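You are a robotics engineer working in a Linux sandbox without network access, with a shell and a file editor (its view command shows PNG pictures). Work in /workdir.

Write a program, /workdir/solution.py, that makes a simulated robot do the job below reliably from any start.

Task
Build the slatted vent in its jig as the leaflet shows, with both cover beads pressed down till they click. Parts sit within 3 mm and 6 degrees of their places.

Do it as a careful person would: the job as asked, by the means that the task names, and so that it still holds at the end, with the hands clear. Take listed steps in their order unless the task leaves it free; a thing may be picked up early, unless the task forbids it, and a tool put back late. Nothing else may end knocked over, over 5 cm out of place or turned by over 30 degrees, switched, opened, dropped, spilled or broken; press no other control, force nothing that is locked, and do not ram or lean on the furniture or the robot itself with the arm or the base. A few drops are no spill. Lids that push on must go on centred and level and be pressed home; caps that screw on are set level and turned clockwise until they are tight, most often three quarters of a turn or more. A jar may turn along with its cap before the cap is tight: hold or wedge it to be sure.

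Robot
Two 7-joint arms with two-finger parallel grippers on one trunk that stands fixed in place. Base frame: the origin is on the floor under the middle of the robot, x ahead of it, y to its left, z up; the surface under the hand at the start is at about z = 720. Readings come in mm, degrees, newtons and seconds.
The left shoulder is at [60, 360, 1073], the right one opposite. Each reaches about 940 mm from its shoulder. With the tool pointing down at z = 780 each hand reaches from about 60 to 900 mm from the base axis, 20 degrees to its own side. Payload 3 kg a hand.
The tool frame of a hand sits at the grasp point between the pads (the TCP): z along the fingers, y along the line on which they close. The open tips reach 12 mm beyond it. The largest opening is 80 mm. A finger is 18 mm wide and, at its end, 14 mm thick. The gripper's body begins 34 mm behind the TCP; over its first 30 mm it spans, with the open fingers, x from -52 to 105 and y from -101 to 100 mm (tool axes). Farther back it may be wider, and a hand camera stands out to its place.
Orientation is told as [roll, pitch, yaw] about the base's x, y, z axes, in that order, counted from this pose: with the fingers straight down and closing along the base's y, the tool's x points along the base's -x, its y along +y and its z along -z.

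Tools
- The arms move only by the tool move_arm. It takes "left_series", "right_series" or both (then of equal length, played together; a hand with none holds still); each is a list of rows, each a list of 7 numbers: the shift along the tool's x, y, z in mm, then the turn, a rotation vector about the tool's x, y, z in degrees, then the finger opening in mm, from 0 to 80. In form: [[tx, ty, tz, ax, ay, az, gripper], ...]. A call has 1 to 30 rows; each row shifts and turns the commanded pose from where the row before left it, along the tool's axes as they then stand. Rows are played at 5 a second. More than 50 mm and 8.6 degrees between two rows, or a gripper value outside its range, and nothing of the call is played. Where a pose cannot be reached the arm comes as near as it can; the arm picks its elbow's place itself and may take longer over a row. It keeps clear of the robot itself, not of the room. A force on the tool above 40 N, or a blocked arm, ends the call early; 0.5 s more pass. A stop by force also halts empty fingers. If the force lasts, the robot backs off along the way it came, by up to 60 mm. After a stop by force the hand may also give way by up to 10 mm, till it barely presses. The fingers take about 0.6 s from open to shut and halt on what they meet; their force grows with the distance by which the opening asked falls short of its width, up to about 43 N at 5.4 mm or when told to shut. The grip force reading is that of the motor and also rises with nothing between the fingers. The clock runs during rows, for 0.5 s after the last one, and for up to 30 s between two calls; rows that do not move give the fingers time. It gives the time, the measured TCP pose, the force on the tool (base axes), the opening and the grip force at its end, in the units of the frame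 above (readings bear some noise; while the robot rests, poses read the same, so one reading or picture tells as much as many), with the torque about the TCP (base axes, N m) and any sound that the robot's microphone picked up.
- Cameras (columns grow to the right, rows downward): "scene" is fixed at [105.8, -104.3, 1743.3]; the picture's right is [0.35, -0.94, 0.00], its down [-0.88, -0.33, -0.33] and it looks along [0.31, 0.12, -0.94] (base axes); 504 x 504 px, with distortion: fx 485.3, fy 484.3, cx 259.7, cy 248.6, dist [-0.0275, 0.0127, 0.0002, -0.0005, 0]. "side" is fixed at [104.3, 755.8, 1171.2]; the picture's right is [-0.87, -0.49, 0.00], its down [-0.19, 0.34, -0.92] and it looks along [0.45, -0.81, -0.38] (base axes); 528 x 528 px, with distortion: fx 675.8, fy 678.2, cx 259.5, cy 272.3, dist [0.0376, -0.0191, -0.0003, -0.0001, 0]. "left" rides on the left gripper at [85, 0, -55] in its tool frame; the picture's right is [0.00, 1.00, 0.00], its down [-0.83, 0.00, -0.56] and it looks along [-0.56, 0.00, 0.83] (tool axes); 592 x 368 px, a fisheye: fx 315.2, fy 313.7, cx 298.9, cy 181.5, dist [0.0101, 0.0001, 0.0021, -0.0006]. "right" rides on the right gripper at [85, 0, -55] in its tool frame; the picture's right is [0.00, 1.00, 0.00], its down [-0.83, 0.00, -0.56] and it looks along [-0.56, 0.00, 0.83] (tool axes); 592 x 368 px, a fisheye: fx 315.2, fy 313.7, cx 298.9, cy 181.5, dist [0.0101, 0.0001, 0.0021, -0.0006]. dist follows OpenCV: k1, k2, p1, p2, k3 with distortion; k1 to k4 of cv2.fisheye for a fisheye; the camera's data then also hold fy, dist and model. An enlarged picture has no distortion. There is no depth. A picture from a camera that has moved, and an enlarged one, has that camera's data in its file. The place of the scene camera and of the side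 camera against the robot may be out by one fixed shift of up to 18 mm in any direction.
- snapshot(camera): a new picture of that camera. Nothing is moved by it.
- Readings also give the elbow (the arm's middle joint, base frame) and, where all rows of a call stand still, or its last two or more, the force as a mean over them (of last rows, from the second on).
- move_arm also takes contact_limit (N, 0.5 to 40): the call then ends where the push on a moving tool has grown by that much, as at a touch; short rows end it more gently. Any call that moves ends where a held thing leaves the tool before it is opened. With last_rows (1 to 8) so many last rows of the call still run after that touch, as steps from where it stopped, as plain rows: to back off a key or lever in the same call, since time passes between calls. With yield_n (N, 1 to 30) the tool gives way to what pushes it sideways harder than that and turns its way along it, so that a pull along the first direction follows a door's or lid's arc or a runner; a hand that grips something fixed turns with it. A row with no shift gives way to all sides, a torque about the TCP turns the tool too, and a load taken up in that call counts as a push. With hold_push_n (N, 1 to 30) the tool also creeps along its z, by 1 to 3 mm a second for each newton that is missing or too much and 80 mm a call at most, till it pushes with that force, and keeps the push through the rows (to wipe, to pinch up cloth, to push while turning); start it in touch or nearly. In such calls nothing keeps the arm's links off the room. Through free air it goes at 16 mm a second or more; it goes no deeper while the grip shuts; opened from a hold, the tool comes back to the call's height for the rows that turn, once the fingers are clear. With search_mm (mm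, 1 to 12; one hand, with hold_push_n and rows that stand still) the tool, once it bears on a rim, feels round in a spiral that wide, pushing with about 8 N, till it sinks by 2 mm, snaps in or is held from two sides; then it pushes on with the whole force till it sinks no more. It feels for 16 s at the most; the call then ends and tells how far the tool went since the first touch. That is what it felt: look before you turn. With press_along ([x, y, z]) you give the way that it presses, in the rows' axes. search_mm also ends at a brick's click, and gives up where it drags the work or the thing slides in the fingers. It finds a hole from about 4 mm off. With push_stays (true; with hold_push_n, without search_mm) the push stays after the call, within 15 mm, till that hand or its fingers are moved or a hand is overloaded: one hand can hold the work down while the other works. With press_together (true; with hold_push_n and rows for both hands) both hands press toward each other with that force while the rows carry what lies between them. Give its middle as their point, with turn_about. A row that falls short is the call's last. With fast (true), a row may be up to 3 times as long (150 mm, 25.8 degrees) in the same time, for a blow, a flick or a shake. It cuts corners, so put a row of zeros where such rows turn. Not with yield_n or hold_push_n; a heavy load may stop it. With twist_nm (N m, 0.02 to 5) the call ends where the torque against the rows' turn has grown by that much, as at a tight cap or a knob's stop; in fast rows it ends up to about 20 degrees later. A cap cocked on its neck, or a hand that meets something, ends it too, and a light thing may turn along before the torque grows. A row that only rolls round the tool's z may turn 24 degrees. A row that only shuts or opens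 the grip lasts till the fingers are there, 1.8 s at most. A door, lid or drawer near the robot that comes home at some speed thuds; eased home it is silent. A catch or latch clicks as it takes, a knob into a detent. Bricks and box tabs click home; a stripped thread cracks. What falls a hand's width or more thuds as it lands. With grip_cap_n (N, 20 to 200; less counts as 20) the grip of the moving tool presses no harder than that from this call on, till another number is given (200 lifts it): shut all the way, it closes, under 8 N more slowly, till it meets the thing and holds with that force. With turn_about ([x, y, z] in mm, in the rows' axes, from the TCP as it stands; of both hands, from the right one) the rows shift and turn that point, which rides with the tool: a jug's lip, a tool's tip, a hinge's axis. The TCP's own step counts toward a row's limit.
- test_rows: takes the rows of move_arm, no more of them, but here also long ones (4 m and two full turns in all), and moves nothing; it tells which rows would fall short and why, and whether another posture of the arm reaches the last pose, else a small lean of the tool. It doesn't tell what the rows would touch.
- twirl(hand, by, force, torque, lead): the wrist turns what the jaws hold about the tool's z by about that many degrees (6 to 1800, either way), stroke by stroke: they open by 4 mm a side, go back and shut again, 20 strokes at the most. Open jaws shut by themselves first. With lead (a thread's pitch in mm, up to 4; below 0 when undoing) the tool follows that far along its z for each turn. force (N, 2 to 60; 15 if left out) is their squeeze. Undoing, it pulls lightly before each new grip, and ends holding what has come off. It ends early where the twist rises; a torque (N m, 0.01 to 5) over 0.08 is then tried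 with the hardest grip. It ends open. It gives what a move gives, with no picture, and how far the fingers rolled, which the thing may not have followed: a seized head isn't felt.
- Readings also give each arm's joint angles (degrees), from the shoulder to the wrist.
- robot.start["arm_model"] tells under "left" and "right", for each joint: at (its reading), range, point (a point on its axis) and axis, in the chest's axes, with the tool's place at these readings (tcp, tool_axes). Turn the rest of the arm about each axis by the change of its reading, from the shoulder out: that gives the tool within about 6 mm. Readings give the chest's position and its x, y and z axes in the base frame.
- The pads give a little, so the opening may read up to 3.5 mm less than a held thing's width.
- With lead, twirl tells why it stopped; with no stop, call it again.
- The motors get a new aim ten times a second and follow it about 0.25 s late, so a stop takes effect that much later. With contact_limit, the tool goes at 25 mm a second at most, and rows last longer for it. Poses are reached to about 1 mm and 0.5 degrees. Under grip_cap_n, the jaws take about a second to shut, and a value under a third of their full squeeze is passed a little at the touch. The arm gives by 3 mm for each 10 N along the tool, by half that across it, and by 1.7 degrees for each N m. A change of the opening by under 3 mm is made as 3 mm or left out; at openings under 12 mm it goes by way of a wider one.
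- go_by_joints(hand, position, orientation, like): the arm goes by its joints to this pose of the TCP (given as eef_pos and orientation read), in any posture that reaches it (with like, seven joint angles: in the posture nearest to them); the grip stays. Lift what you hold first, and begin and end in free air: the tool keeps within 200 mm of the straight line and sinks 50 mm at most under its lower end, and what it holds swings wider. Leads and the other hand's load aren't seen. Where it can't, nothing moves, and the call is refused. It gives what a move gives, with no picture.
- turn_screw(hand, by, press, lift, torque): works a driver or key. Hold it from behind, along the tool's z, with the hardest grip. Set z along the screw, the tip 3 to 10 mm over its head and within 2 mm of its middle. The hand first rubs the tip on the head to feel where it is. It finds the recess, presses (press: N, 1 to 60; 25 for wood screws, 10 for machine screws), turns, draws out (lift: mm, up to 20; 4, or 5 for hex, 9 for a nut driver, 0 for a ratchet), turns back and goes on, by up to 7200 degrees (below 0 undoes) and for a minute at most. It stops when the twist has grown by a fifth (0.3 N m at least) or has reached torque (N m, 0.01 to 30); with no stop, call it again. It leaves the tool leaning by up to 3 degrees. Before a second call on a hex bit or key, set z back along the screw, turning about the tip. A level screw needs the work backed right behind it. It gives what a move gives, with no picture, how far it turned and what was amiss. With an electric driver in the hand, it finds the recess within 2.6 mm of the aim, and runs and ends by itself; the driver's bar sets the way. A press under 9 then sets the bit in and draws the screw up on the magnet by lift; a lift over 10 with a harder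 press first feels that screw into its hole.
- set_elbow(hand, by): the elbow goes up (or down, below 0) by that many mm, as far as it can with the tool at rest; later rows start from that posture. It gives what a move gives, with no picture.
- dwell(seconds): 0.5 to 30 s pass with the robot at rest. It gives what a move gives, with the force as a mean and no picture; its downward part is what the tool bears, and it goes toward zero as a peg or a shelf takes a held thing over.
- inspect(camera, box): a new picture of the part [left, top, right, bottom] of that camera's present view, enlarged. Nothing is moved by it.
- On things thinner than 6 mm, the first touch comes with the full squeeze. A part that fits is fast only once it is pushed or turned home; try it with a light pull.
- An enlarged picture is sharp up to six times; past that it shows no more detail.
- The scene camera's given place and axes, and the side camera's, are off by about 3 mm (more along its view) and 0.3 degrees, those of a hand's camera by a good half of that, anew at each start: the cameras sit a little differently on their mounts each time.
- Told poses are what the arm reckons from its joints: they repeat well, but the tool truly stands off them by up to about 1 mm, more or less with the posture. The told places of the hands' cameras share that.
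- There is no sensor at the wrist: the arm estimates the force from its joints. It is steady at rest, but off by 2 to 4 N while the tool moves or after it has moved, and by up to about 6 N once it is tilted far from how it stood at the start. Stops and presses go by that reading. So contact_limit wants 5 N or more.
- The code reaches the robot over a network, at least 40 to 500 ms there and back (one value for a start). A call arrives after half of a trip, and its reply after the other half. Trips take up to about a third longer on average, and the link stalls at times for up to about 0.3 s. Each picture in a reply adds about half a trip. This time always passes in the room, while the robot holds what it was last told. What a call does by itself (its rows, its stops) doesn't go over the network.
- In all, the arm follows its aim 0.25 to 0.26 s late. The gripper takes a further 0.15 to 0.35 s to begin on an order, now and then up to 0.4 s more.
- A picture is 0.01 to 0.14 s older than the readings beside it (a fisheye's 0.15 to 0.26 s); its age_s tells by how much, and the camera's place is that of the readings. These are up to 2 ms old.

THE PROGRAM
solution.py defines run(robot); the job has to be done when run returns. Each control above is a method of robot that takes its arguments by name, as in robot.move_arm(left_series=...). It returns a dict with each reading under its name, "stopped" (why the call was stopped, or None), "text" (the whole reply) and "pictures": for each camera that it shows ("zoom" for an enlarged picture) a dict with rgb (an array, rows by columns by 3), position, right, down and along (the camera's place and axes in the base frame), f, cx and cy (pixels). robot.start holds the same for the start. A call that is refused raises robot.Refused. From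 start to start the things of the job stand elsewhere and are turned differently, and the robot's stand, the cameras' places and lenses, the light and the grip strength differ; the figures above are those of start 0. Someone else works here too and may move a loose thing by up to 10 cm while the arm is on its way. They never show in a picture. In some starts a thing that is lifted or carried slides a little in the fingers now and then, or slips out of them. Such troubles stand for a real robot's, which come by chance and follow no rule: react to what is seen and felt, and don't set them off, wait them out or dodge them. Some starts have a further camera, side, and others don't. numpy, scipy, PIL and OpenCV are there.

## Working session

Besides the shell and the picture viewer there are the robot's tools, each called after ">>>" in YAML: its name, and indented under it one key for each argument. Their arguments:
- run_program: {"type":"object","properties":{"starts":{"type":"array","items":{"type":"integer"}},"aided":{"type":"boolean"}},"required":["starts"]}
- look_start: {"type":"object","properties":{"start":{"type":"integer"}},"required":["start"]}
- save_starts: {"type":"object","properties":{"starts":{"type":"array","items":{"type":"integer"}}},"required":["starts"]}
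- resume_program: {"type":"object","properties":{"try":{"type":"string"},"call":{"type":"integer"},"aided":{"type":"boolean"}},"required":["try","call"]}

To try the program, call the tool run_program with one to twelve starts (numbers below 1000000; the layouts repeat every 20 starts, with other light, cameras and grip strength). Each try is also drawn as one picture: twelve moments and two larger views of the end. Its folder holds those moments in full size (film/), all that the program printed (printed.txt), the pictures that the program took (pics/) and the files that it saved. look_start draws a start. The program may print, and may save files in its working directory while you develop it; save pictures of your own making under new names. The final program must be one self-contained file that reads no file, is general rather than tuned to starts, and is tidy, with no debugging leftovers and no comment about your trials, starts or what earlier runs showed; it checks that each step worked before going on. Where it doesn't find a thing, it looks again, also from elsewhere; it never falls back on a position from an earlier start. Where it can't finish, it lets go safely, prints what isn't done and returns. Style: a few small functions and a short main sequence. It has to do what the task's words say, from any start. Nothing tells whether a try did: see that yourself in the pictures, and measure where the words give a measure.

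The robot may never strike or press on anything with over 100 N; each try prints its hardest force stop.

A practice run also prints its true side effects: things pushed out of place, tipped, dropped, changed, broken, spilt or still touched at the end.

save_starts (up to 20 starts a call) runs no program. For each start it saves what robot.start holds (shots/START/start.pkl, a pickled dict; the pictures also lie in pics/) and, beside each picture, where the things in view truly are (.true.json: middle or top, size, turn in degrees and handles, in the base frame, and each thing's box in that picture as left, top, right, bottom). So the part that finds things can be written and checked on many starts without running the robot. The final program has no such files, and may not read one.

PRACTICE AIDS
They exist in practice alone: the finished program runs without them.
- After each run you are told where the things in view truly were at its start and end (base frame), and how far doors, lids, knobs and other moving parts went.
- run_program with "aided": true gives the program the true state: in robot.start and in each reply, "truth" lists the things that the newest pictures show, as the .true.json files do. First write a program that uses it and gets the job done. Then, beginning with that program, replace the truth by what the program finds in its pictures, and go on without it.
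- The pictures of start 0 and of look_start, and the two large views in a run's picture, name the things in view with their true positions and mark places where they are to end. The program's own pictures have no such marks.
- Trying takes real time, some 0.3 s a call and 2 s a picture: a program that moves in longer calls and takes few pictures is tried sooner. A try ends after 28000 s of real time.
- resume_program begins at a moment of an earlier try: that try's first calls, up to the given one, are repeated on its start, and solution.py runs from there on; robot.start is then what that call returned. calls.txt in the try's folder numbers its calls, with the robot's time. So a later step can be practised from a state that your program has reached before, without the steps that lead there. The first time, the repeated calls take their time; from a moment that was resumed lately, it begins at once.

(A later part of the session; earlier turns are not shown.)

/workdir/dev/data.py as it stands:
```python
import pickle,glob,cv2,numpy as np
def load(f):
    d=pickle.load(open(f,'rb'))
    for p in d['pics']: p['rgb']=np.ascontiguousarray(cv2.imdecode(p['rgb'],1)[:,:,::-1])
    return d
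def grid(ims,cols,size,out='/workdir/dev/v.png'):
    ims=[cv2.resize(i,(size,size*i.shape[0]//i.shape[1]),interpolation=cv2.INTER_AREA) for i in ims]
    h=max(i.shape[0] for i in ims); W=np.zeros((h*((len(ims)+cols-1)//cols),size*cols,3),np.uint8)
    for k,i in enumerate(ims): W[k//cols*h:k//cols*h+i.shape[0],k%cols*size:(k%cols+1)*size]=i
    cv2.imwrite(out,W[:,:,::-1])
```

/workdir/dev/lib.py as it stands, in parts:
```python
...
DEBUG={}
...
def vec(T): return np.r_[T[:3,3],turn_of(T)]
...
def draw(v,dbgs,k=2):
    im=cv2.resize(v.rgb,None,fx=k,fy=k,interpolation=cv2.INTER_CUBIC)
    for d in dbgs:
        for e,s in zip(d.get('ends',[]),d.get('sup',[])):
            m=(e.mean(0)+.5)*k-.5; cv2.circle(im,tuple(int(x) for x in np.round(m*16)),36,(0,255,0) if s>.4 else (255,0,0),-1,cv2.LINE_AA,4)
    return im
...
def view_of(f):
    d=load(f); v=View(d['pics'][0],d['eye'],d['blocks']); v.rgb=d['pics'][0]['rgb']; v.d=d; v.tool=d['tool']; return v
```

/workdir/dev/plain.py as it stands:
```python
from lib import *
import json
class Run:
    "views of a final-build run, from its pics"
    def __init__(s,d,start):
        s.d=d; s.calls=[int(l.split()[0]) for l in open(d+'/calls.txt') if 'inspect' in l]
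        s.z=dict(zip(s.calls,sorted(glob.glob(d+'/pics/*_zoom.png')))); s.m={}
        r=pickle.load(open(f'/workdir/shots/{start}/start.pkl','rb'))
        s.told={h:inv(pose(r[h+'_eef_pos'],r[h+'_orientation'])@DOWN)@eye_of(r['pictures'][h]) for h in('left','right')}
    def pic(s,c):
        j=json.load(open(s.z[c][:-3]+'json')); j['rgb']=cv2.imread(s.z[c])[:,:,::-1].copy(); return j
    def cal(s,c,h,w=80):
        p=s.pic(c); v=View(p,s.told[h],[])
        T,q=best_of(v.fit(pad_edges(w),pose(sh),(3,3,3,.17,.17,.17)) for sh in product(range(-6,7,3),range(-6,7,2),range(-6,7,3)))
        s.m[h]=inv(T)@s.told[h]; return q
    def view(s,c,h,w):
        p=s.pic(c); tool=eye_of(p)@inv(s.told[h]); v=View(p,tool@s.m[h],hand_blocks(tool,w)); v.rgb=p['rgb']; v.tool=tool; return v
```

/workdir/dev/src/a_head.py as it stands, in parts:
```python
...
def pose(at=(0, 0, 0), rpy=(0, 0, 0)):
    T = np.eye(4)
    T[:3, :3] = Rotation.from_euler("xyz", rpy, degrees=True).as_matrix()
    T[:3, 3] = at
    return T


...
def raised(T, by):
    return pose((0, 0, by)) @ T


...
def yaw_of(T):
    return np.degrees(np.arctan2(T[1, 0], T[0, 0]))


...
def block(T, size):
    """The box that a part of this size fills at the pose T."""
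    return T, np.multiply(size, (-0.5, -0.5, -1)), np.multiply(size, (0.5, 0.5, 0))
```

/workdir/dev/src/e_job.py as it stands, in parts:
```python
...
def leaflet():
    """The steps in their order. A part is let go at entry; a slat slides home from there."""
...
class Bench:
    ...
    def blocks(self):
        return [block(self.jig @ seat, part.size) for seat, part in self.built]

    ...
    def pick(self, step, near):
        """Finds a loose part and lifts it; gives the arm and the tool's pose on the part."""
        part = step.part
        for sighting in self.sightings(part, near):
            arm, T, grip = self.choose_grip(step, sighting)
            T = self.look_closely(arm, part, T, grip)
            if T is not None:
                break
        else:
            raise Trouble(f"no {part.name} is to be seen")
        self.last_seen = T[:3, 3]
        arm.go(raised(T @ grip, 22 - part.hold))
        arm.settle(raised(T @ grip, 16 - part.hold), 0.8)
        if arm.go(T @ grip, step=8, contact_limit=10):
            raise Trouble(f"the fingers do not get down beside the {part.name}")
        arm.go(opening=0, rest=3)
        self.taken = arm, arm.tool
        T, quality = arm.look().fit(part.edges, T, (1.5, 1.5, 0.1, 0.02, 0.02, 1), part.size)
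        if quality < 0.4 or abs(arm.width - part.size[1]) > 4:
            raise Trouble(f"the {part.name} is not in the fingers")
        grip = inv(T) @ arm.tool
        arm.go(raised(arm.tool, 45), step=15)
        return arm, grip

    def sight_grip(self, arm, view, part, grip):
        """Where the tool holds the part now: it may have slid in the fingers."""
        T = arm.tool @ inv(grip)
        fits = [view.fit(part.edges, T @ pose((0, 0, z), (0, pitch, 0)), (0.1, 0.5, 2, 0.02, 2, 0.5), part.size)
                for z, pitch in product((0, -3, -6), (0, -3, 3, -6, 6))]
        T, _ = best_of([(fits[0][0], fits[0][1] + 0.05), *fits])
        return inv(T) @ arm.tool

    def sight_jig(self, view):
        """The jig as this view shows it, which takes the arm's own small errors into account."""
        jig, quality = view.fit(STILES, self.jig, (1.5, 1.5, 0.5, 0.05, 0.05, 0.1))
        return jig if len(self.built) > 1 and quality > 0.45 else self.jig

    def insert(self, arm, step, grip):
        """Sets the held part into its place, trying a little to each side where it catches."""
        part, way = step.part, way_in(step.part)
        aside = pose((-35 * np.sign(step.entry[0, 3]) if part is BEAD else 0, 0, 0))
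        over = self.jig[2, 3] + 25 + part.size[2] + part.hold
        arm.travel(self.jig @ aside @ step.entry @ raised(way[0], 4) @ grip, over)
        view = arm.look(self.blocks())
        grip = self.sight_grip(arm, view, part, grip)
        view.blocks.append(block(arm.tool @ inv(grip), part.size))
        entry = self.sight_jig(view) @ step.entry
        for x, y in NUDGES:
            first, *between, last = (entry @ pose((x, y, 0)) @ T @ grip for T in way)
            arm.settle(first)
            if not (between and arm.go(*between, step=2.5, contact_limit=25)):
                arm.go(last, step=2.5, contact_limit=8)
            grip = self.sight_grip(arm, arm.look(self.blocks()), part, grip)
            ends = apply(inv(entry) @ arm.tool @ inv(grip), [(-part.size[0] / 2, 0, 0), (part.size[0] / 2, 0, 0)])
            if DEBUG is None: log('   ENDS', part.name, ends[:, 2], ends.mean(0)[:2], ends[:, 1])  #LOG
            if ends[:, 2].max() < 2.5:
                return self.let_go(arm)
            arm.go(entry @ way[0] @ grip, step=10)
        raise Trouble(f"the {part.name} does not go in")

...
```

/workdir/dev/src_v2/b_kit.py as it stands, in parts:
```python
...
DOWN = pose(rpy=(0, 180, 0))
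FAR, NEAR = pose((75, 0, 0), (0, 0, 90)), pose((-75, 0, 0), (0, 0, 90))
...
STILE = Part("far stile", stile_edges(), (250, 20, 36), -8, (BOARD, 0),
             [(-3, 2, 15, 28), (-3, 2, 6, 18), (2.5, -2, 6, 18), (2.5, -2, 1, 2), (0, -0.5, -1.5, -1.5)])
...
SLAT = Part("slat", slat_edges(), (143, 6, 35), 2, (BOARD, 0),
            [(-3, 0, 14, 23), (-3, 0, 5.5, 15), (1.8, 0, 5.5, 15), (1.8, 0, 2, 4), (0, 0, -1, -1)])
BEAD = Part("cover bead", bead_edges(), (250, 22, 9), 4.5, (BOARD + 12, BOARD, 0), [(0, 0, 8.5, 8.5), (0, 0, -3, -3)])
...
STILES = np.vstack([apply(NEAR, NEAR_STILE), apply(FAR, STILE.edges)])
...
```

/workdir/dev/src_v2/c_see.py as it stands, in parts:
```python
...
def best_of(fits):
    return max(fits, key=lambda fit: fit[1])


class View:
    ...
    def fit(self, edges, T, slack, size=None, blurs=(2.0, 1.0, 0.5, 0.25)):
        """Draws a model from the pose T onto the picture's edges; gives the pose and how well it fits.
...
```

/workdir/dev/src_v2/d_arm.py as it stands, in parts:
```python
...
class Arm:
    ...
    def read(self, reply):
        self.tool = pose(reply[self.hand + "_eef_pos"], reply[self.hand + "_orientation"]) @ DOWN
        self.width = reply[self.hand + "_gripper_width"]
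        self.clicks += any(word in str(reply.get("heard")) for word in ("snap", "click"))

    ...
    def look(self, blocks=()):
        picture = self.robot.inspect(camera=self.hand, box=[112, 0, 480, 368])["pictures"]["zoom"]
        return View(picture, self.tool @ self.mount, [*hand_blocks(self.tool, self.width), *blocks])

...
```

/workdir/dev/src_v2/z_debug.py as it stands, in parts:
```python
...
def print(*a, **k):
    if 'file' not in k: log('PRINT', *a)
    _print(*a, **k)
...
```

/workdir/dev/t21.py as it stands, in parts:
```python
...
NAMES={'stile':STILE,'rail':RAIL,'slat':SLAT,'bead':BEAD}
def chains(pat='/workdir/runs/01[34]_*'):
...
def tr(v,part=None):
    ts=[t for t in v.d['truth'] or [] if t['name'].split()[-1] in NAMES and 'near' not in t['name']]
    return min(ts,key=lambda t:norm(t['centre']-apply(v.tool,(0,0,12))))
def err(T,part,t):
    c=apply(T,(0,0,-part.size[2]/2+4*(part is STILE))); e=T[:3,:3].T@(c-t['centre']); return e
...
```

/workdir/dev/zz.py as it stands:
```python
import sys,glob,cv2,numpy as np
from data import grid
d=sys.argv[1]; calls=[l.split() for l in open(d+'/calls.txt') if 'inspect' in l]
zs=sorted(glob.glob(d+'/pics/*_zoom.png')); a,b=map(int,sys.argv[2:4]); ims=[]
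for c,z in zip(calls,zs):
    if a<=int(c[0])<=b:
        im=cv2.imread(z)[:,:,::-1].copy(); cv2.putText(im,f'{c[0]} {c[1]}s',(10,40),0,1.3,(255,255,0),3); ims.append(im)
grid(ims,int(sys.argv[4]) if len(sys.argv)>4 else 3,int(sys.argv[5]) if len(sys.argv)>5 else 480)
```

```bash
cd /workdir/dev; cat > t22.py <<'E'
from t21 import *
from multiprocessing import Pool
def level_fit(v,part,T,zs=(0,-2,2),xs=(0,-2.5,2.5)):
    return [v.fit(part.edges,T@pose((x,0,z)),(1.5,1,1,.02,.02,1),part.size) for x,z in product(xs,zs)]
def one(ch):
    v=view_of(ch[0]); t=tr(v); part=NAMES[t['name'].split()[-1]]
    T0=v.tool@inv(pose((0,0,part.hold))@DOWN)
    if part is STILE and abs((yaw_of(T0)-90+180)%360-180)>90: T0=T0@pose(rpy=(0,0,180))
    T,q=best_of(level_fit(v,part,T0)); grip=inv(T)@v.tool
    s='%s %s q %.2f %s e %s'%(ch[0][16:-9],part.name[-5:],q,vec(inv(T0)@T)[[0,2]].round(1),err(T,part,t)[[0,2]].round(1))
    for f in ch[1:3]:
        v=view_of(f); t=tr(v); T=v.tool@inv(grip)
        same=v.fit(part.edges,T,(.3,.5,.3,.02,.1,.5),part.size,(.5,.25))
        lv=best_of([v.fit(part.edges,T@pose((0,0,z)),(.3,.5,1.5,.02,.1,.5),part.size) for z in (0,-3,-6)])
        pv=best_of([v.fit(part.edges,T@pose((0,0,z),(0,p,0)),(.1,.5,2,.02,2,.5),part.size) for z,p in product((0,-3,-6),(-3,3,-6,6))])
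        s+=' | same %.2f lv %.2f %s pv %.2f %s'%(same[1],lv[1],vec(inv(T)@lv[0])[[0,2]].round(1),pv[1],vec(inv(T)@pv[0])[[2,4]].round(1))
        flag=same[1]<max(lv[1],pv[1])-.05 or same[1]<.65
        if flag: s+=' !! e %s'%err(same[0],part,t)[[0,2]].round(1)
        grip=inv(lv[0])@v.tool
    return s
if __name__=='__main__':
    for s in Pool(2).imap(one,list(chains())): print(s,flush=True)
E
export OMP_NUM_THREADS=1 OPENBLAS_NUM_THREADS=1; time python t22.py > t22.out; grep -c . t22.out; grep '!!' t22.out
```

```text
161
3_start0/v013 rail q 0.91 [-0.2  0.3] e [0.2 0.9] | same 0.82 lv 0.82 [ 0.1 -0.3] pv 0.82 [-0.3 -0.1] | same 0.78 lv 0.79 [-0.1  0.1] pv 0.84 [0.3 0.2] !! e [1.2 1. ]
3_start0/v019 rail q 0.69 [-0.9  1.2] e [-0.4  1.7] | same 0.74 lv 0.75 [ 0.2 -0.5] pv 0.80 [-0.8 -0.6] !! e [0.6 2.1] | same 0.86 lv 0.88 [-0.  -0.1] pv 0.92 [ 0.  -0.7] !! e [0.4 1.2]
3_start0/v037 slat q 0.78 [0.5 0.3] e [0.1 0.5] | same 0.78 lv 0.78 [-0.  -0.1] pv 0.70 [ 0.5 -0.5] | same 0.73 lv 0.78 [ 0.  -0.1] pv 0.79 [-4.9  3. ] !! e [0.4 0.5]
3_start10/v013 rail q 0.91 [0.2 1.2] e [0.7 0.7] | same 0.80 lv 0.80 [ 0.1 -0.1] pv 0.81 [-0.2 -0.2] | same 0.86 lv 0.90 [-0.1  0.4] pv 0.93 [ 0.4 -0.3] !! e [0. 1.]
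3_start10/v043 slat q 0.81 [-0.1  0.4] e [ 0.1 -0. ] | same 0.61 lv 0.81 [-0.1 -2.4] pv 0.83 [-2.5 -0.2] !! e [-0.7  1.8] | same 0.80 lv 0.80 [ 0.  -0.3] pv 0.80 [-0.2  0. ]
3_start12/v038 slat q 0.87 [0.4 0.4] e [ 0.6 -0. ] | same 0.74 lv 0.78 [ 0.  -0.1] pv 0.80 [ 0.6 -0.4] !! e [0.1 0.8] | same 0.87 lv 0.87 [ 0.  -0.1] pv 0.79 [ 0.6 -0.3]
3_start15/v013 rail q 0.74 [-0.4  1. ] e [-0.1  1. ] | same 0.75 lv 0.75 [ 0.1 -0.2] pv 0.83 [-0.5 -0.6] !! e [-0.4  1.4] | same 0.80 lv 0.79 [-0.1  0. ] pv 0.91 [-0.2 -0.7] !! e [0.  0.9]
3_start15/v019 rail q 0.70 [0.5 0.4] e [-0.1  0.8] | same 0.76 lv 0.76 [ 0.1 -0.1] pv 0.84 [-0.4 -0.6] !! e [-0.2  1.2] | same 0.87 lv 0.87 [-0.1 -0.1] pv 0.91 [-0.  -0.6]
3_start15/v031 slat q 0.90 [-0.5  0.7] e [ 2.5 -0.1] | same 0.85 lv 0.83 [0.  0.1] pv 0.76 [-0.6 -0.5] | same 0.47 lv 0.50 [-0.2 -4.9] pv 0.54 [0. 4.] !! e [ 3.2 -0.2]
3_start19/v013 rail q 0.61 [-1.   0.5] e [0.4 1.7] | same 0.70 lv 0.71 [ 0.2 -0.5] pv 0.81 [-1.  -0.8] !! e [1.  1.1] | same 0.78 lv 0.77 [ 0.1 -0.2] pv 0.79 [-0.9 -1. ]
3_start19/v019 rail q 0.73 [-0.1  1.2] e [0.8 1.4] | same 0.80 lv 0.81 [ 0.1 -0.2] pv 0.86 [-0.6 -0.5] !! e [1.3 1.3] | same 0.81 lv 0.82 [ 0.  -0.3] pv 0.77 [-0.5 -0.8]
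3_start2/v006 stile q 0.46 [ 3.2 -0.7] e [4.1 0.1] | same 0.34 lv 0.36 [-0.   0.2] pv 0.34 [ 1.8 -1.8] !! e [4.4 0.6] | same 0.34 lv 0.32 [-0.  -0.1] pv 0.37 [-5.  -5.5] !! e [4.7 0.2]
3_start2/v013 rail q 0.82 [0.8 0. ] e [-0.   1.3] | same 0.76 lv 0.76 [ 0.1 -0.3] pv 0.85 [-0.6 -0.6] !! e [-0.   1.2] | same 0.81 lv 0.82 [-0.2  0.1] pv 0.92 [-0. -1.] !! e [0.1 1.2]
3_start2/v055 slat q 0.83 [0.  0.6] e [0.2 0.5] | same 0.82 lv 0.82 [ 0.2 -0.2] pv 0.71 [-1.3 -0.9] | same 0.76 lv 0.80 [ 0.2 -0.5] pv 0.82 [0.3 0.6] !! e [0.4 0.7]
4_start0/v013 rail q 0.89 [-0.3  0.8] e [0.1 1.2] | same 0.80 lv 0.80 [ 0.2 -0.5] pv 0.81 [-0.6 -0.3] | same 0.86 lv 0.86 [-0.2  0.2] pv 0.91 [ 0.1 -0.8] !! e [-0.2  1. ]
4_start4/v019 rail q 0.73 [0.1 0.8] e [0.5 1.1] | same 0.77 lv 0.77 [ 0.1 -0.2] pv 0.83 [-0.5 -0.5] !! e [0.2 0.7] | same 0.80 lv 0.80 [-0.1 -0.1] pv 0.83 [-0.3 -0.6]
real	0m43.001s
user	1m22.952s
sys	0m0.939s
```

```bash
cd /workdir/dev; python - <<'E'
p='src/e_job.py'; s=open(p).read()
old=s[s.index("    def sight_grip("):s.index("    def sight_jig(")]
new='''    def sight_grip(self, arm, view, part, grip, pitches=()):
        """Where the tool holds the part now: it may have slid in the fingers, or turned where it caught."""
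        T = arm.tool @ inv(grip)
        same, quality = view.fit(part.edges, T, (0.3, 0.5, 0.3, 0.02, 0.1, 0.5), part.size, (0.5, 0.25))
        slid, slid_quality = best_of(view.fit(part.edges, raised(T, z), (0.3, 0.5, 1.5, 0.02, 0.1, 0.5), part.size)
                                     for z in (0, -3, -6))
        turned = [view.fit(part.edges, T @ pose((0, 0, z), (0, pitch, 0)), (0.1, 0.5, 2, 0.02, 2, 0.5), part.size)
                  for z, pitch in product((3, 0, -3), pitches)]
        T, _ = best_of([(same, quality + 0.13), (slid, slid_quality + 0.08), *turned])
        return inv(T) @ arm.tool

'''
s=s.replace(old,new)
s=s.replace('''        T, quality = arm.look().fit(part.edges, T, (1.5, 1.5, 0.1, 0.02, 0.02, 1), part.size)
''','''        view = arm.look()
        T, quality = best_of(view.fit(part.edges, T @ pose((x, 0, z)), (1.5, 1.5, 1, 0.02, 0.02, 1), part.size)
                             for x, z in product((0, -2.5, 2.5), (0, -2, 2)))
''')
s=s.replace("grip = self.sight_grip(arm, arm.look(self.blocks()), part, grip)","grip = self.sight_grip(arm, arm.look(self.blocks()), part, grip, (-3, 3, -6, 6))")
open(p,'w').write(s)
E
cat > t20.py <<'E'
from plain import *
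class A: pass
R=Run('/workdir/runs/015_start116',116)
print(R.cal(7,'left'))
_b=best_of
def best_of(f):
    f=list(f); 
    if len(f)in(2,14): print('      ',np.array([x[1] for x in f[:2]]),'%.2f'%max([x[1] for x in f[2:]]+[0]),end=' ')
    return _b(f)
import lib; lib.best_of=best_of
for cp,cs in((117,(120,127)),(144,(147,153,158)),(175,(178,184)),(201,(204,208,215,220,227,236)),(255,(258,263,270,276,284,289))):
    v=R.view(cp,'left',5.1); T0=v.tool@inv(pose((0,0,2))@DOWN)
    T,q=_b(v.fit(SLAT.edges,T0@pose((x,0,z)),(1.5,1.5,1,.02,.02,1),SLAT.size) for x,z in product((0,-2.5,2.5),(0,-2,2))); grip=inv(T)@v.tool; print('pick',cp,q,vec(inv(T0)@T))
    for i,c in enumerate(cs):
        v=R.view(c,'left',5.1); a=A(); a.tool=v.tool
        g=Bench.sight_grip(None,a,v,SLAT,grip,(-3,3,-6,6) if i else ()); print(c,vec(grip@inv(g))); grip=g
E
python t20.py; python zz.py ../runs/015_start100 60 110 4 400
```

```text
0.8963465274591257
pick 117 0.8802886058793667 [ 1.54 -0.1  -0.06  0.    0.    0.14]
       [0.91 0.87] 0.00 120 [-0.44 -0.03 -0.06 -0.   -0.09  0.01]
       [0.84 0.8 ] 0.72 127 [-0.12  0.04 -0.03  0.   -0.04 -0.01]
pick 144 0.8594342722225243 [ 1.83 -0.1  -0.81  0.    0.    0.18]
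       [0.93 0.88] 0.00 147 [ 0.08  0.08 -0.06 -0.    0.   -0.14]
       [0.94 0.9 ] 0.80 153 [ 0.06  0.01 -0.05 -0.   -0.   -0.02]
       [0.92 0.88] 0.84 158 [ 0.08  0.01  0.14  0.   -0.11  0.12]
pick 175 0.888587952695743 [ 2.98 -0.   -0.19 -0.   -0.    0.08]
       [0.76 0.72] 0.00 178 [-0.07  0.07 -0.   -0.   -0.07  0.03]
       [0.81 0.76] 0.80 184 [ 0.24 -0.08 -0.04  0.    0.02 -0.15]
pick 201 0.9110767754953757 [ 0.93 -0.01 -0.29 -0.    0.    0.24]
       [0.97 0.94] 0.00 204 [-0.66 -0.03  0.26  0.   -0.07  0.13]
       [0.94 0.89] 0.81 208 [-0.09 -0.11  0.32 -0.   -0.02 -0.38]
       [0.92 0.9 ] 0.89 215 [ 0.    0.03 -0.54  0.    0.17 -0.38]
       [0.76 0.83] 0.78 220 [-0.19 -0.   -1.02  0.    0.05 -0.05]
       [0.83 0.78] 0.85 227 [-0.07 -0.07  2.07  0.    1.81  0.08]
       [0.98 0.93] 0.84 236 [ 0.29  0.    0.04  0.   -0.05  0.21]
pick 255 0.8746549833838102 [ 1.14 -0.    1.25 -0.    0.    0.02]
       [0.92 0.87] 0.00 258 [-0.35 -0.02 -0.07  0.   -0.06  0.05]
       [0.84 0.78] 0.85 263 [ 0.08 -0.2  -0.27  0.02  0.97 -0.36]
       [0.81 0.83] 0.85 270 [ 0.06  0.04  0.24  0.    1.01 -0.07]
       [0.6  0.73] 0.87 276 [-0.13 -0.1   0.77 -0.    2.52 -0.15]
       [0.72 0.79] 0.86 284 [-0.04  0.08 -0.07  0.01  1.14  0.17]
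       [0.61 0.79] 0.87 289 [-0.02 -0.05  0.09 -0.    1.63 -0.07]
```

View /workdir/dev/v.png

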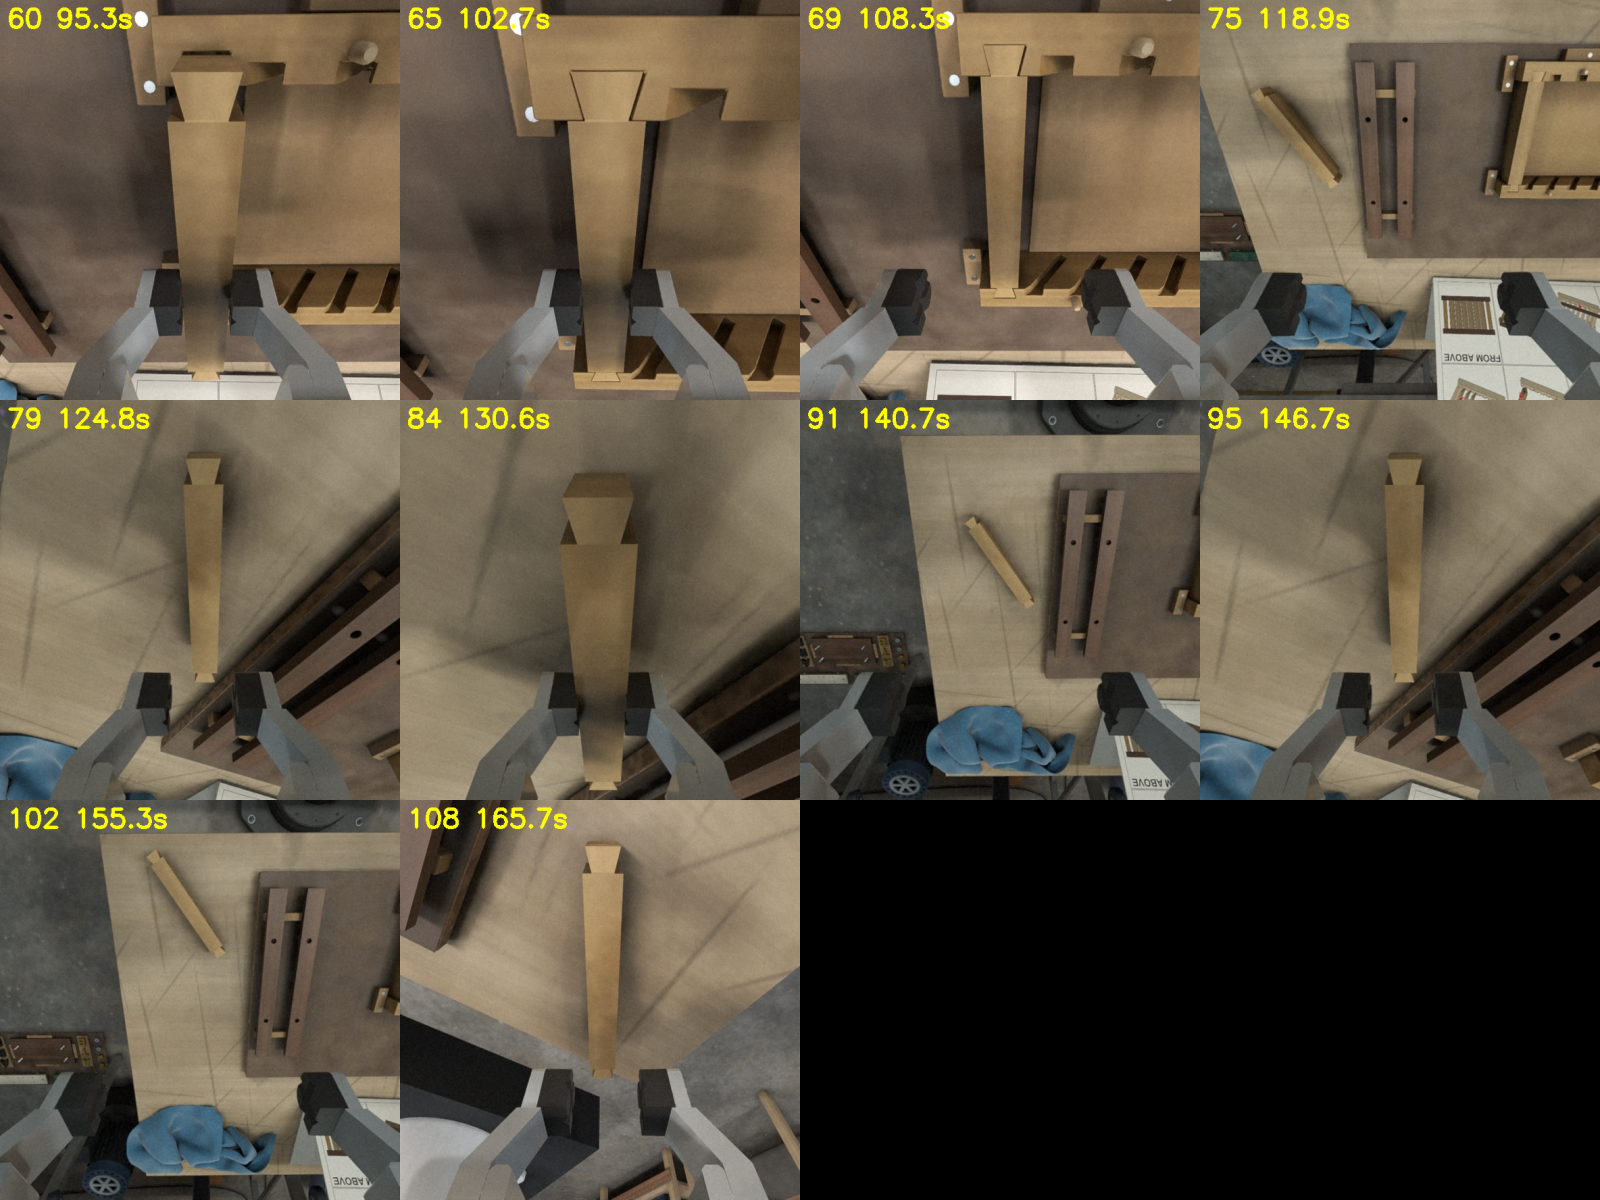

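```bash
cd /workdir/dev; cat > t23.py <<'E'
from plain import *
R=Run('/workdir/runs/015_start118',118)
for c in R.calls[-26:]:
    p=R.pic(c); print(c,np.round(p['position'],1),end='; ')
E
python t23.py; python zz.py ../runs/015_start118 290 372 5 360
```

```text
271 [363.6 144.2 879.9]; 277 [ 330.2 -139.4 1078.1]; 283 [ 574.1 -164.8  887.5]; 288 [ 570.6 -165.   818.1]; 291 [488.6 226.1 857.3]; 298 [524.2 225.3 849.6]; 306 [524.5 225.4 849.5]; 310 [525.6 226.  849.2]; 315 [524.5 227.8 848.7]; 319 [524.7 225.7 848.5]; 330 [ 328.1 -164.7 1079.3]; 336 [ 573.9 -165.1  888.3]; 341 [ 572.5 -164.3  818.6]; 344 [490.  226.4 857.6]; 348 [525.1 226.8 850. ]; 354 [523.6 225.4 850.1]; 359 [525.9 224.4 849.9]; 365 [525.1 225.3 853.5]; 369 [524.3 223.  847.3]; 379 [524.5 224.7 892.4]; 385 [ 330.2 -139.7 1078.4]; 389 [ 405.  -117.1  889. ]; 395 [ 404.8 -117.1  818.7]; 398 [408.5  55.9 857.7]; 402 [373.6  56.  844. ]; 412 [375.2  56.4 893.1]; 
```

View /workdir/dev/v.png

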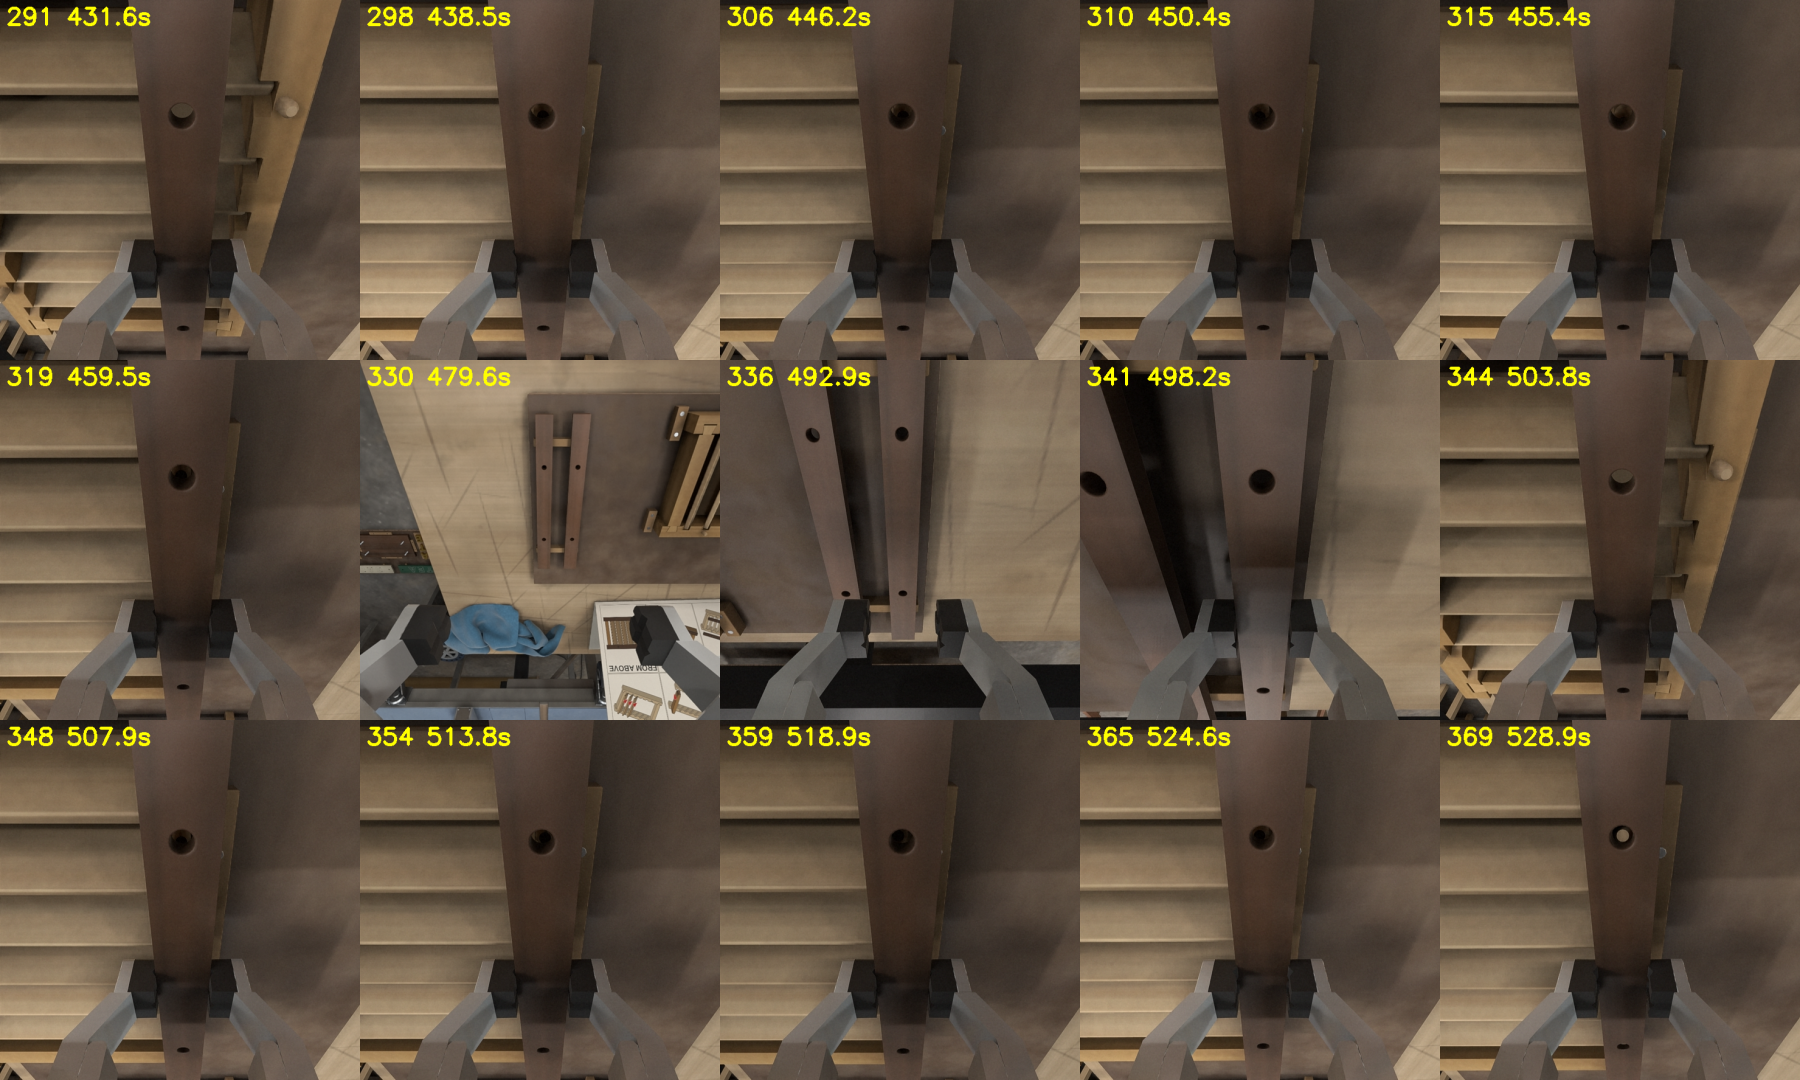

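```bash
cd /workdir/dev; cat > t23.py <<'E'
from plain import *
R=Run('/workdir/runs/015_start118',118)
class A: pass
for c in (7,15,22):
    for h in('left','right'):
        if h not in R.m or R.q[h]<.78:
            R.q=getattr(R,'q',{}); R.q[h]=R.cal(c,h); print(c,h,R.q[h])
if R.q['right']<.78:
  for c in R.calls[3:14]:
    q=R.cal(c,'right'); print(c,q)
    if q>.78: break
jig=pose((450,140.5,773))
for cp,ch,cs in((288,291,(298,306,310,315,319)),(341,344,(348,354,359,365,369)),(395,398,(402,))):
    v=R.view(cp,'right',21.5); T0=v.tool@inv(pose((0,0,4.5))@DOWN)
    To,qo=v.fit(BEAD.edges,T0,(1.5,1.5,.1,.02,.02,1),BEAD.size)
    T,q=best_of(v.fit(BEAD.edges,T0@pose((x,0,z)),(1.5,1.5,1,.02,.02,1),BEAD.size) for x,z in product((0,-2.5,2.5),(0,-2,2))); grip=inv(T)@v.tool
    print('pick',cp,'old %.2f'%qo,vec(inv(T0)@To),'new %.2f'%q,vec(inv(T0)@T))
    v=R.view(ch,'right',21.5); a=A(); a.tool=v.tool; grip=Bench.sight_grip(None,a,v,BEAD,grip)
    v.blocks+= [block(v.tool@inv(grip),BEAD.size)]+[block(jig@s.seat,s.part.size) for s in list(leaflet())[:9]]+[block(jig@NEAR,STILE.size)]
    J,qj=v.fit(STILES,jig,(1.5,1.5,.5,.05,.05,.1)); print('  jig %.2f'%qj,vec(inv(jig)@J)); D=dict(DEBUG)
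    if cp==341: im=draw(v,[D])
    for c in cs:
        t=R.view(c,'right',21.5).tool; print('  ',c,vec(inv(J@(FAR if cp<390 else NEAR))@t@inv(grip)))
grid([im],1,900)
E
python t23.py
```

```text
7 left 0.9234635683435143
7 right 0.9227294898755795
pick 288 old 0.69 [ 1.37 -0.01  0.2  -0.   -0.    0.04] new 0.74 [ 0.45 -0.    0.66 -0.   -0.    0.04]
  jig 0.77 [-1.41  0.17  0.64  0.05  0.02 -0.22]
   298 [  -0.41   -0.01   15.57    0.27   -0.12 -179.76]
   306 [ -0.31   0.43  15.48  -0.25   0.14 179.73]
   310 [ -0.03  -0.75  15.64   0.22  -0.05 179.88]
   315 [   1.43   -0.04   15.61   -0.72    0.62 -179.61]
   319 [  -0.7    -0.37   15.45   -0.77   -0.33 -179.95]
pick 341 old 0.64 [-0.76 -0.02  0.12 -0.   -0.   -0.  ] new 0.71 [ 2.85 -0.01  0.64 -0.   -0.01 -0.01]
  jig 0.69 [-1.21  0.05  0.72  0.09 -0.03 -0.18]
   348 [  -0.75   -0.6    15.38    0.55    0.06 -179.89]
   354 [  -2.11    0.84   15.42    0.62   -0.03 -179.89]
   359 [  -2.66   -1.22   14.6     1.27    0.12 -179.97]
   365 [  -1.53   -0.82   17.89    1.59   -0.37 -179.92]
   369 [  -3.65    0.2    11.41    1.88   -0.08 -179.95]
pick 395 old 0.43 [ 1.62 -1.18  0.39 -0.    0.   -0.12] new 0.85 [ 0.75 -1.22  2.65  0.   -0.01 -0.06]
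  jig 0.41 [-1.05  1.72 -0.74 -0.05 -0.02 -0.12]
   402 [-0.34 -2.1  13.64 -0.31 -0.07 -0.18]
```

View /workdir/dev/v.png

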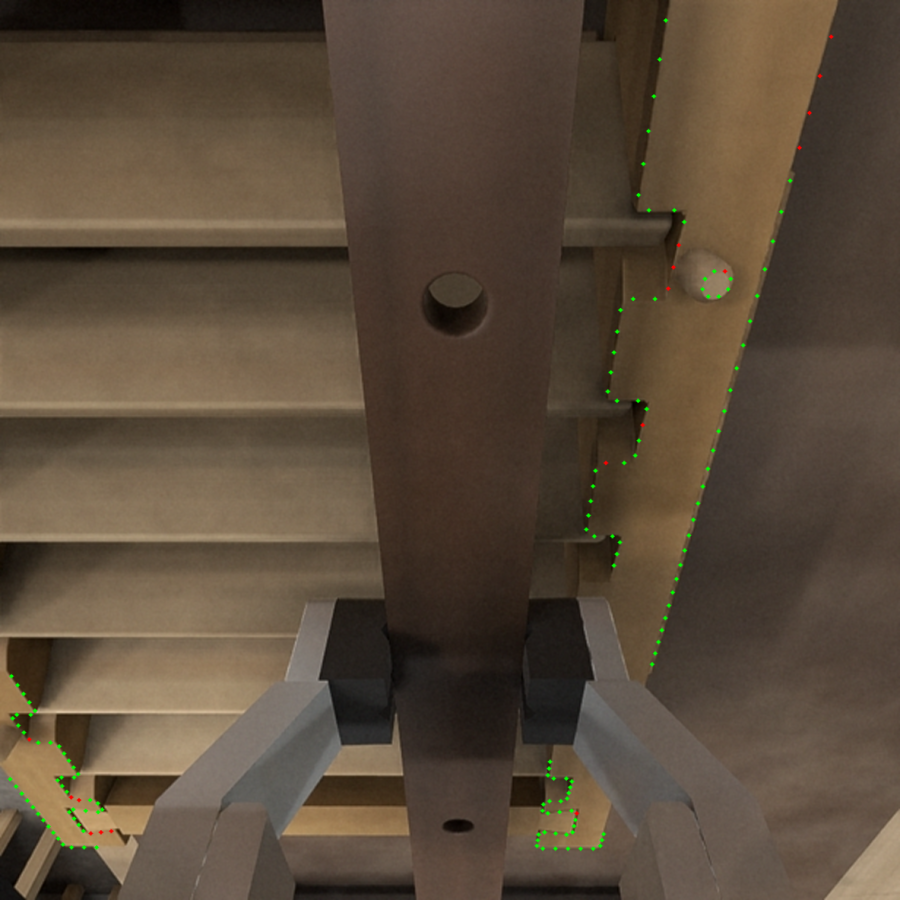

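```bash
cd /workdir/dev; cat > t24.py <<'E'
from plain import *
R=Run('/workdir/runs/015_start118',118); R.cal(7,'right')
ims=[]
for cp in (288,291,341,344):
    v=R.view(cp,'right',21.5); T0=v.tool@inv(pose((0,0,4.5))@DOWN); out=[]
    for x,z in product((0,-2.5,2.5),(0,-2,2)):
        T,q=v.fit(BEAD.edges,T0@pose((x,0,z)),(1.5,1.5,1,.02,.02,1),BEAD.size); out.append((q,vec(inv(T0)@T),dict(DEBUG)))
    print(cp,[(round(o[0],2),o[1][[0,2]].round(1).tolist()) for o in out])
    v.rgb=np.clip(255*(v.rgb/255.)**.6,0,255).astype(np.uint8)
    b=max(out,key=lambda o:o[0]); ims.append(draw(v,[b[2]])[0:1160,380:830])
grid(ims,4,400)
E
python t24.py
```

```text
288 [(np.float64(0.67), [-1.4, 1.2]), (np.float64(0.7), [-1.3, 1.2]), (np.float64(0.71), [-2.6, 1.5]), (np.float64(0.7), [-2.6, 1.5]), (np.float64(0.66), [-1.6, 1.2]), (np.float64(0.71), [-2.6, 1.6]), (np.float64(0.74), [0.4, 0.7]), (np.float64(0.74), [0.4, 0.7]), (np.float64(0.51), [4.0, 1.1])]
291 [(np.float64(0.76), [-0.5, 0.9]), (np.float64(0.65), [-1.3, 1.1]), (np.float64(0.67), [-1.6, 1.2]), (np.float64(0.69), [-2.6, 1.5]), (np.float64(0.55), [-2.6, 0.7]), (np.float64(0.7), [-2.6, 1.5]), (np.float64(0.73), [1.1, 0.4]), (np.float64(0.75), [1.0, 0.4]), (np.float64(0.71), [0.9, 0.5])]
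341 [(np.float64(0.57), [0.2, 1.5]), (np.float64(0.55), [0.4, 1.4]), (np.float64(0.6), [0.1, 1.5]), (np.float64(0.64), [0.1, 1.5]), (np.float64(0.62), [-0.9, 0.5]), (np.float64(0.67), [0.0, 1.6]), (np.float64(0.68), [2.5, 0.8]), (np.float64(0.71), [2.8, 0.6]), (np.float64(0.69), [1.7, 1.0])]
344 [(np.float64(0.61), [-0.1, 1.4]), (np.float64(0.55), [-1.0, 0.6]), (np.float64(0.64), [-0.2, 1.5]), (np.float64(0.57), [-2.5, 0.6]), (np.float64(0.58), [-2.0, 0.5]), (np.float64(0.58), [-0.9, 1.6]), (np.float64(0.72), [2.2, 0.8]), (np.float64(0.57), [-0.9, 0.6]), (np.float64(0.71), [1.8, 0.9])]
```

View /workdir/dev/v.png

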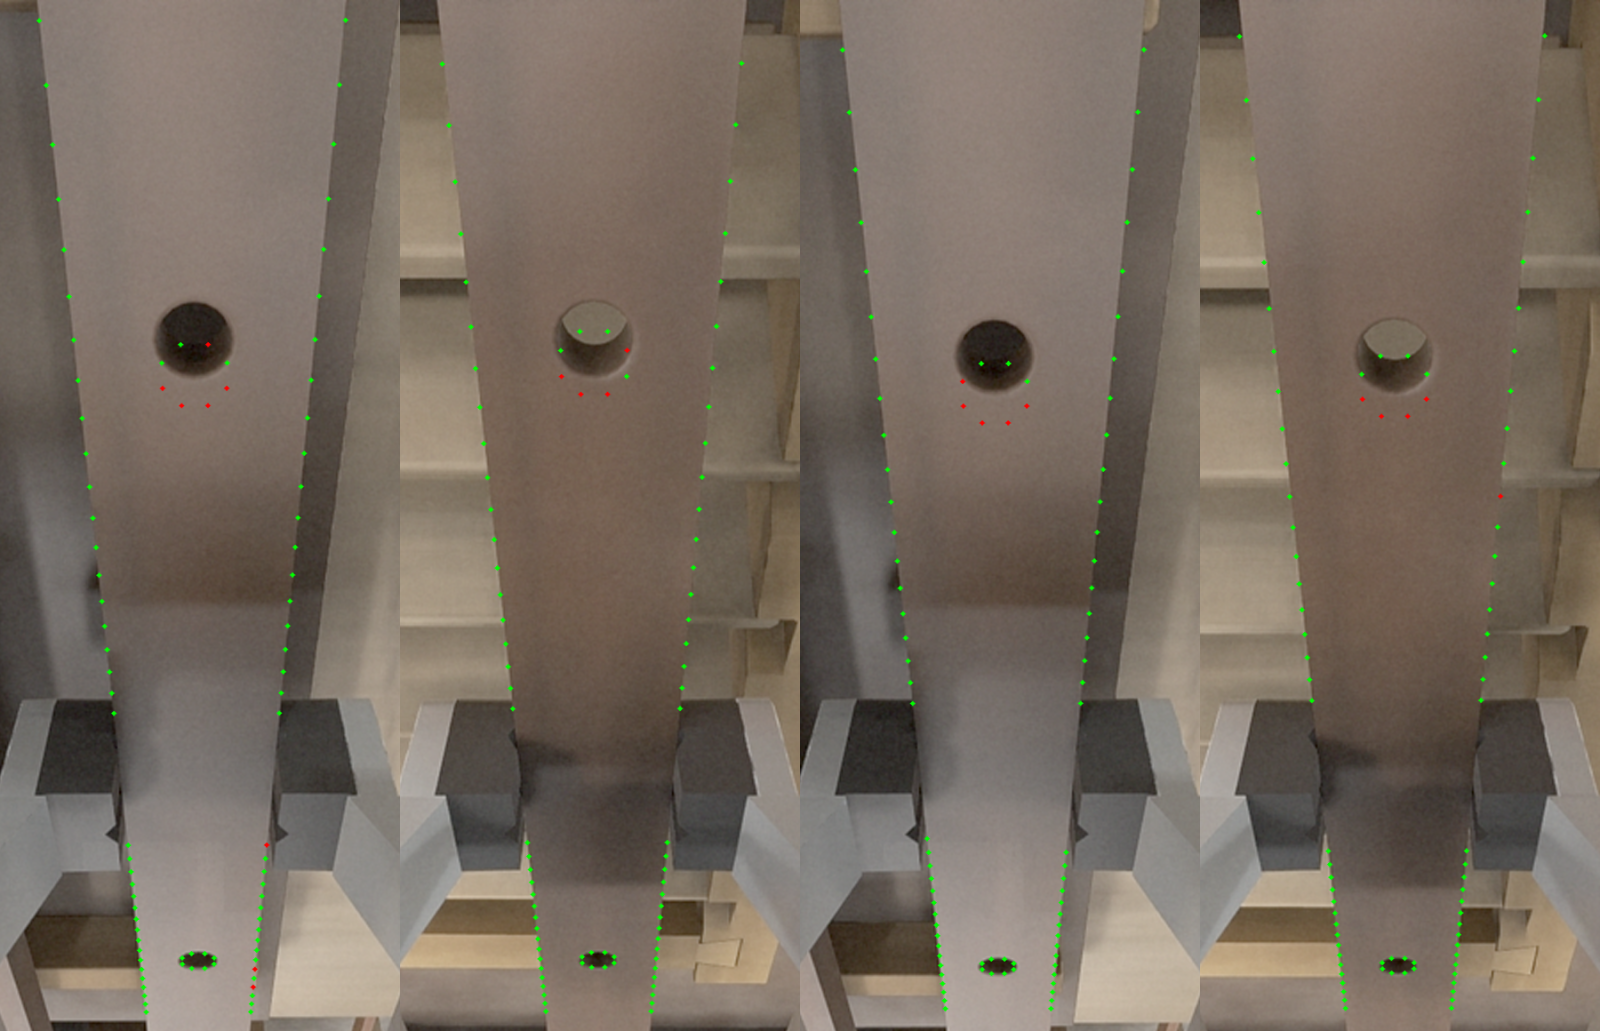

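```bash
cd /workdir/dev; cat > t24.py <<'E'
from plain import *
R=Run('/workdir/runs/015_start118',118)
for c in (7,15,22,49,53,57,277,330,385):
    if c in R.z: q=R.cal(c,'right'); print(c,'%.2f'%q,vec(inv(R.told['right'])@R.m['right']))
R.cal(7,'right')
for cp in (288,291,341,344,395):
    v=R.view(cp,'right',21.5); T0=v.tool@inv(pose((0,0,4.5))@DOWN); out=[]
    print('tool',Rotation.from_matrix((v.tool@DOWN)[:3,:3]).as_euler('xyz',degrees=True),v.tool[:3,3])
    for x,z,p in product((0,-2.5,2.5),(0,2),(0,-1,1)):
        T,q=v.fit(BEAD.edges,T0@pose((x,0,z),(0,p,0)),(1.5,1.5,1,.02,.5,1),BEAD.size); out.append((q,vec(inv(T0)@T),dict(DEBUG)))
    print(cp,[(float(round(o[0],2)),o[1][[0,2,4]].round(1).tolist()) for o in sorted(out,key=lambda o:-o[0])[:5]])
E
python t24.py
```

```text
7 0.92 [-0.14  1.19 -0.75 -0.    0.01  0.03]
49 0.90 [ 1.05 -0.79  1.2  -0.   -0.05 -0.13]
277 0.89 [ 1.07 -0.82  1.2  -0.01 -0.06 -0.1 ]
330 0.91 [ 1.01 -0.75  1.2   0.01 -0.04 -0.16]
385 0.89 [ 1.05 -0.8   1.21 -0.01 -0.05 -0.12]
tool [ -0.06   0.42 179.82] [ 485.82 -164.09  761.33]
288 [(0.9, [-2.4, 1.1, -0.7]), (0.9, [-2.4, 1.1, -0.6]), (0.9, [-2.4, 1.1, -0.6]), (0.9, [-2.4, 1.0, -0.7]), (0.9, [-2.4, 1.1, -0.6])]
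tool [ -0.33   0.46 -90.03] [487.65 141.35 800.46]
291 [(0.85, [-2.4, 1.0, -0.6]), (0.84, [-2.4, 1.0, -0.7]), (0.84, [-2.4, 1.0, -0.6]), (0.84, [-2.4, 1.0, -0.6]), (0.84, [-2.4, 1.1, -0.6])]
tool [ -0.08   0.71 179.67] [ 488.01 -163.14  761.4 ]
341 [(0.9, [-0.7, 1.0, -0.9]), (0.9, [-0.6, 1.0, -1.0]), (0.9, [-0.6, 1.0, -1.0]), (0.9, [-0.6, 1.0, -1.0]), (0.9, [-0.7, 1.1, -0.9])]
tool [ -0.19   1.   -90.13] [489.02 142.19 799.98]
344 [(0.85, [-0.7, 1.1, -0.8]), (0.85, [-0.5, 0.9, -1.0]), (0.85, [-0.7, 1.0, -0.9]), (0.84, [-0.7, 1.1, -0.8]), (0.84, [-0.7, 1.0, -0.9])]
tool [-0.37  0.02 -0.26] [ 489.97 -118.45  762.52]
395 [(0.87, [0.8, 2.5, -0.2]), (0.87, [0.8, 2.5, -0.2]), (0.87, [0.9, 2.5, -0.2]), (0.87, [0.9, 2.5, -0.2]), (0.87, [0.9, 2.4, -0.2])]
```

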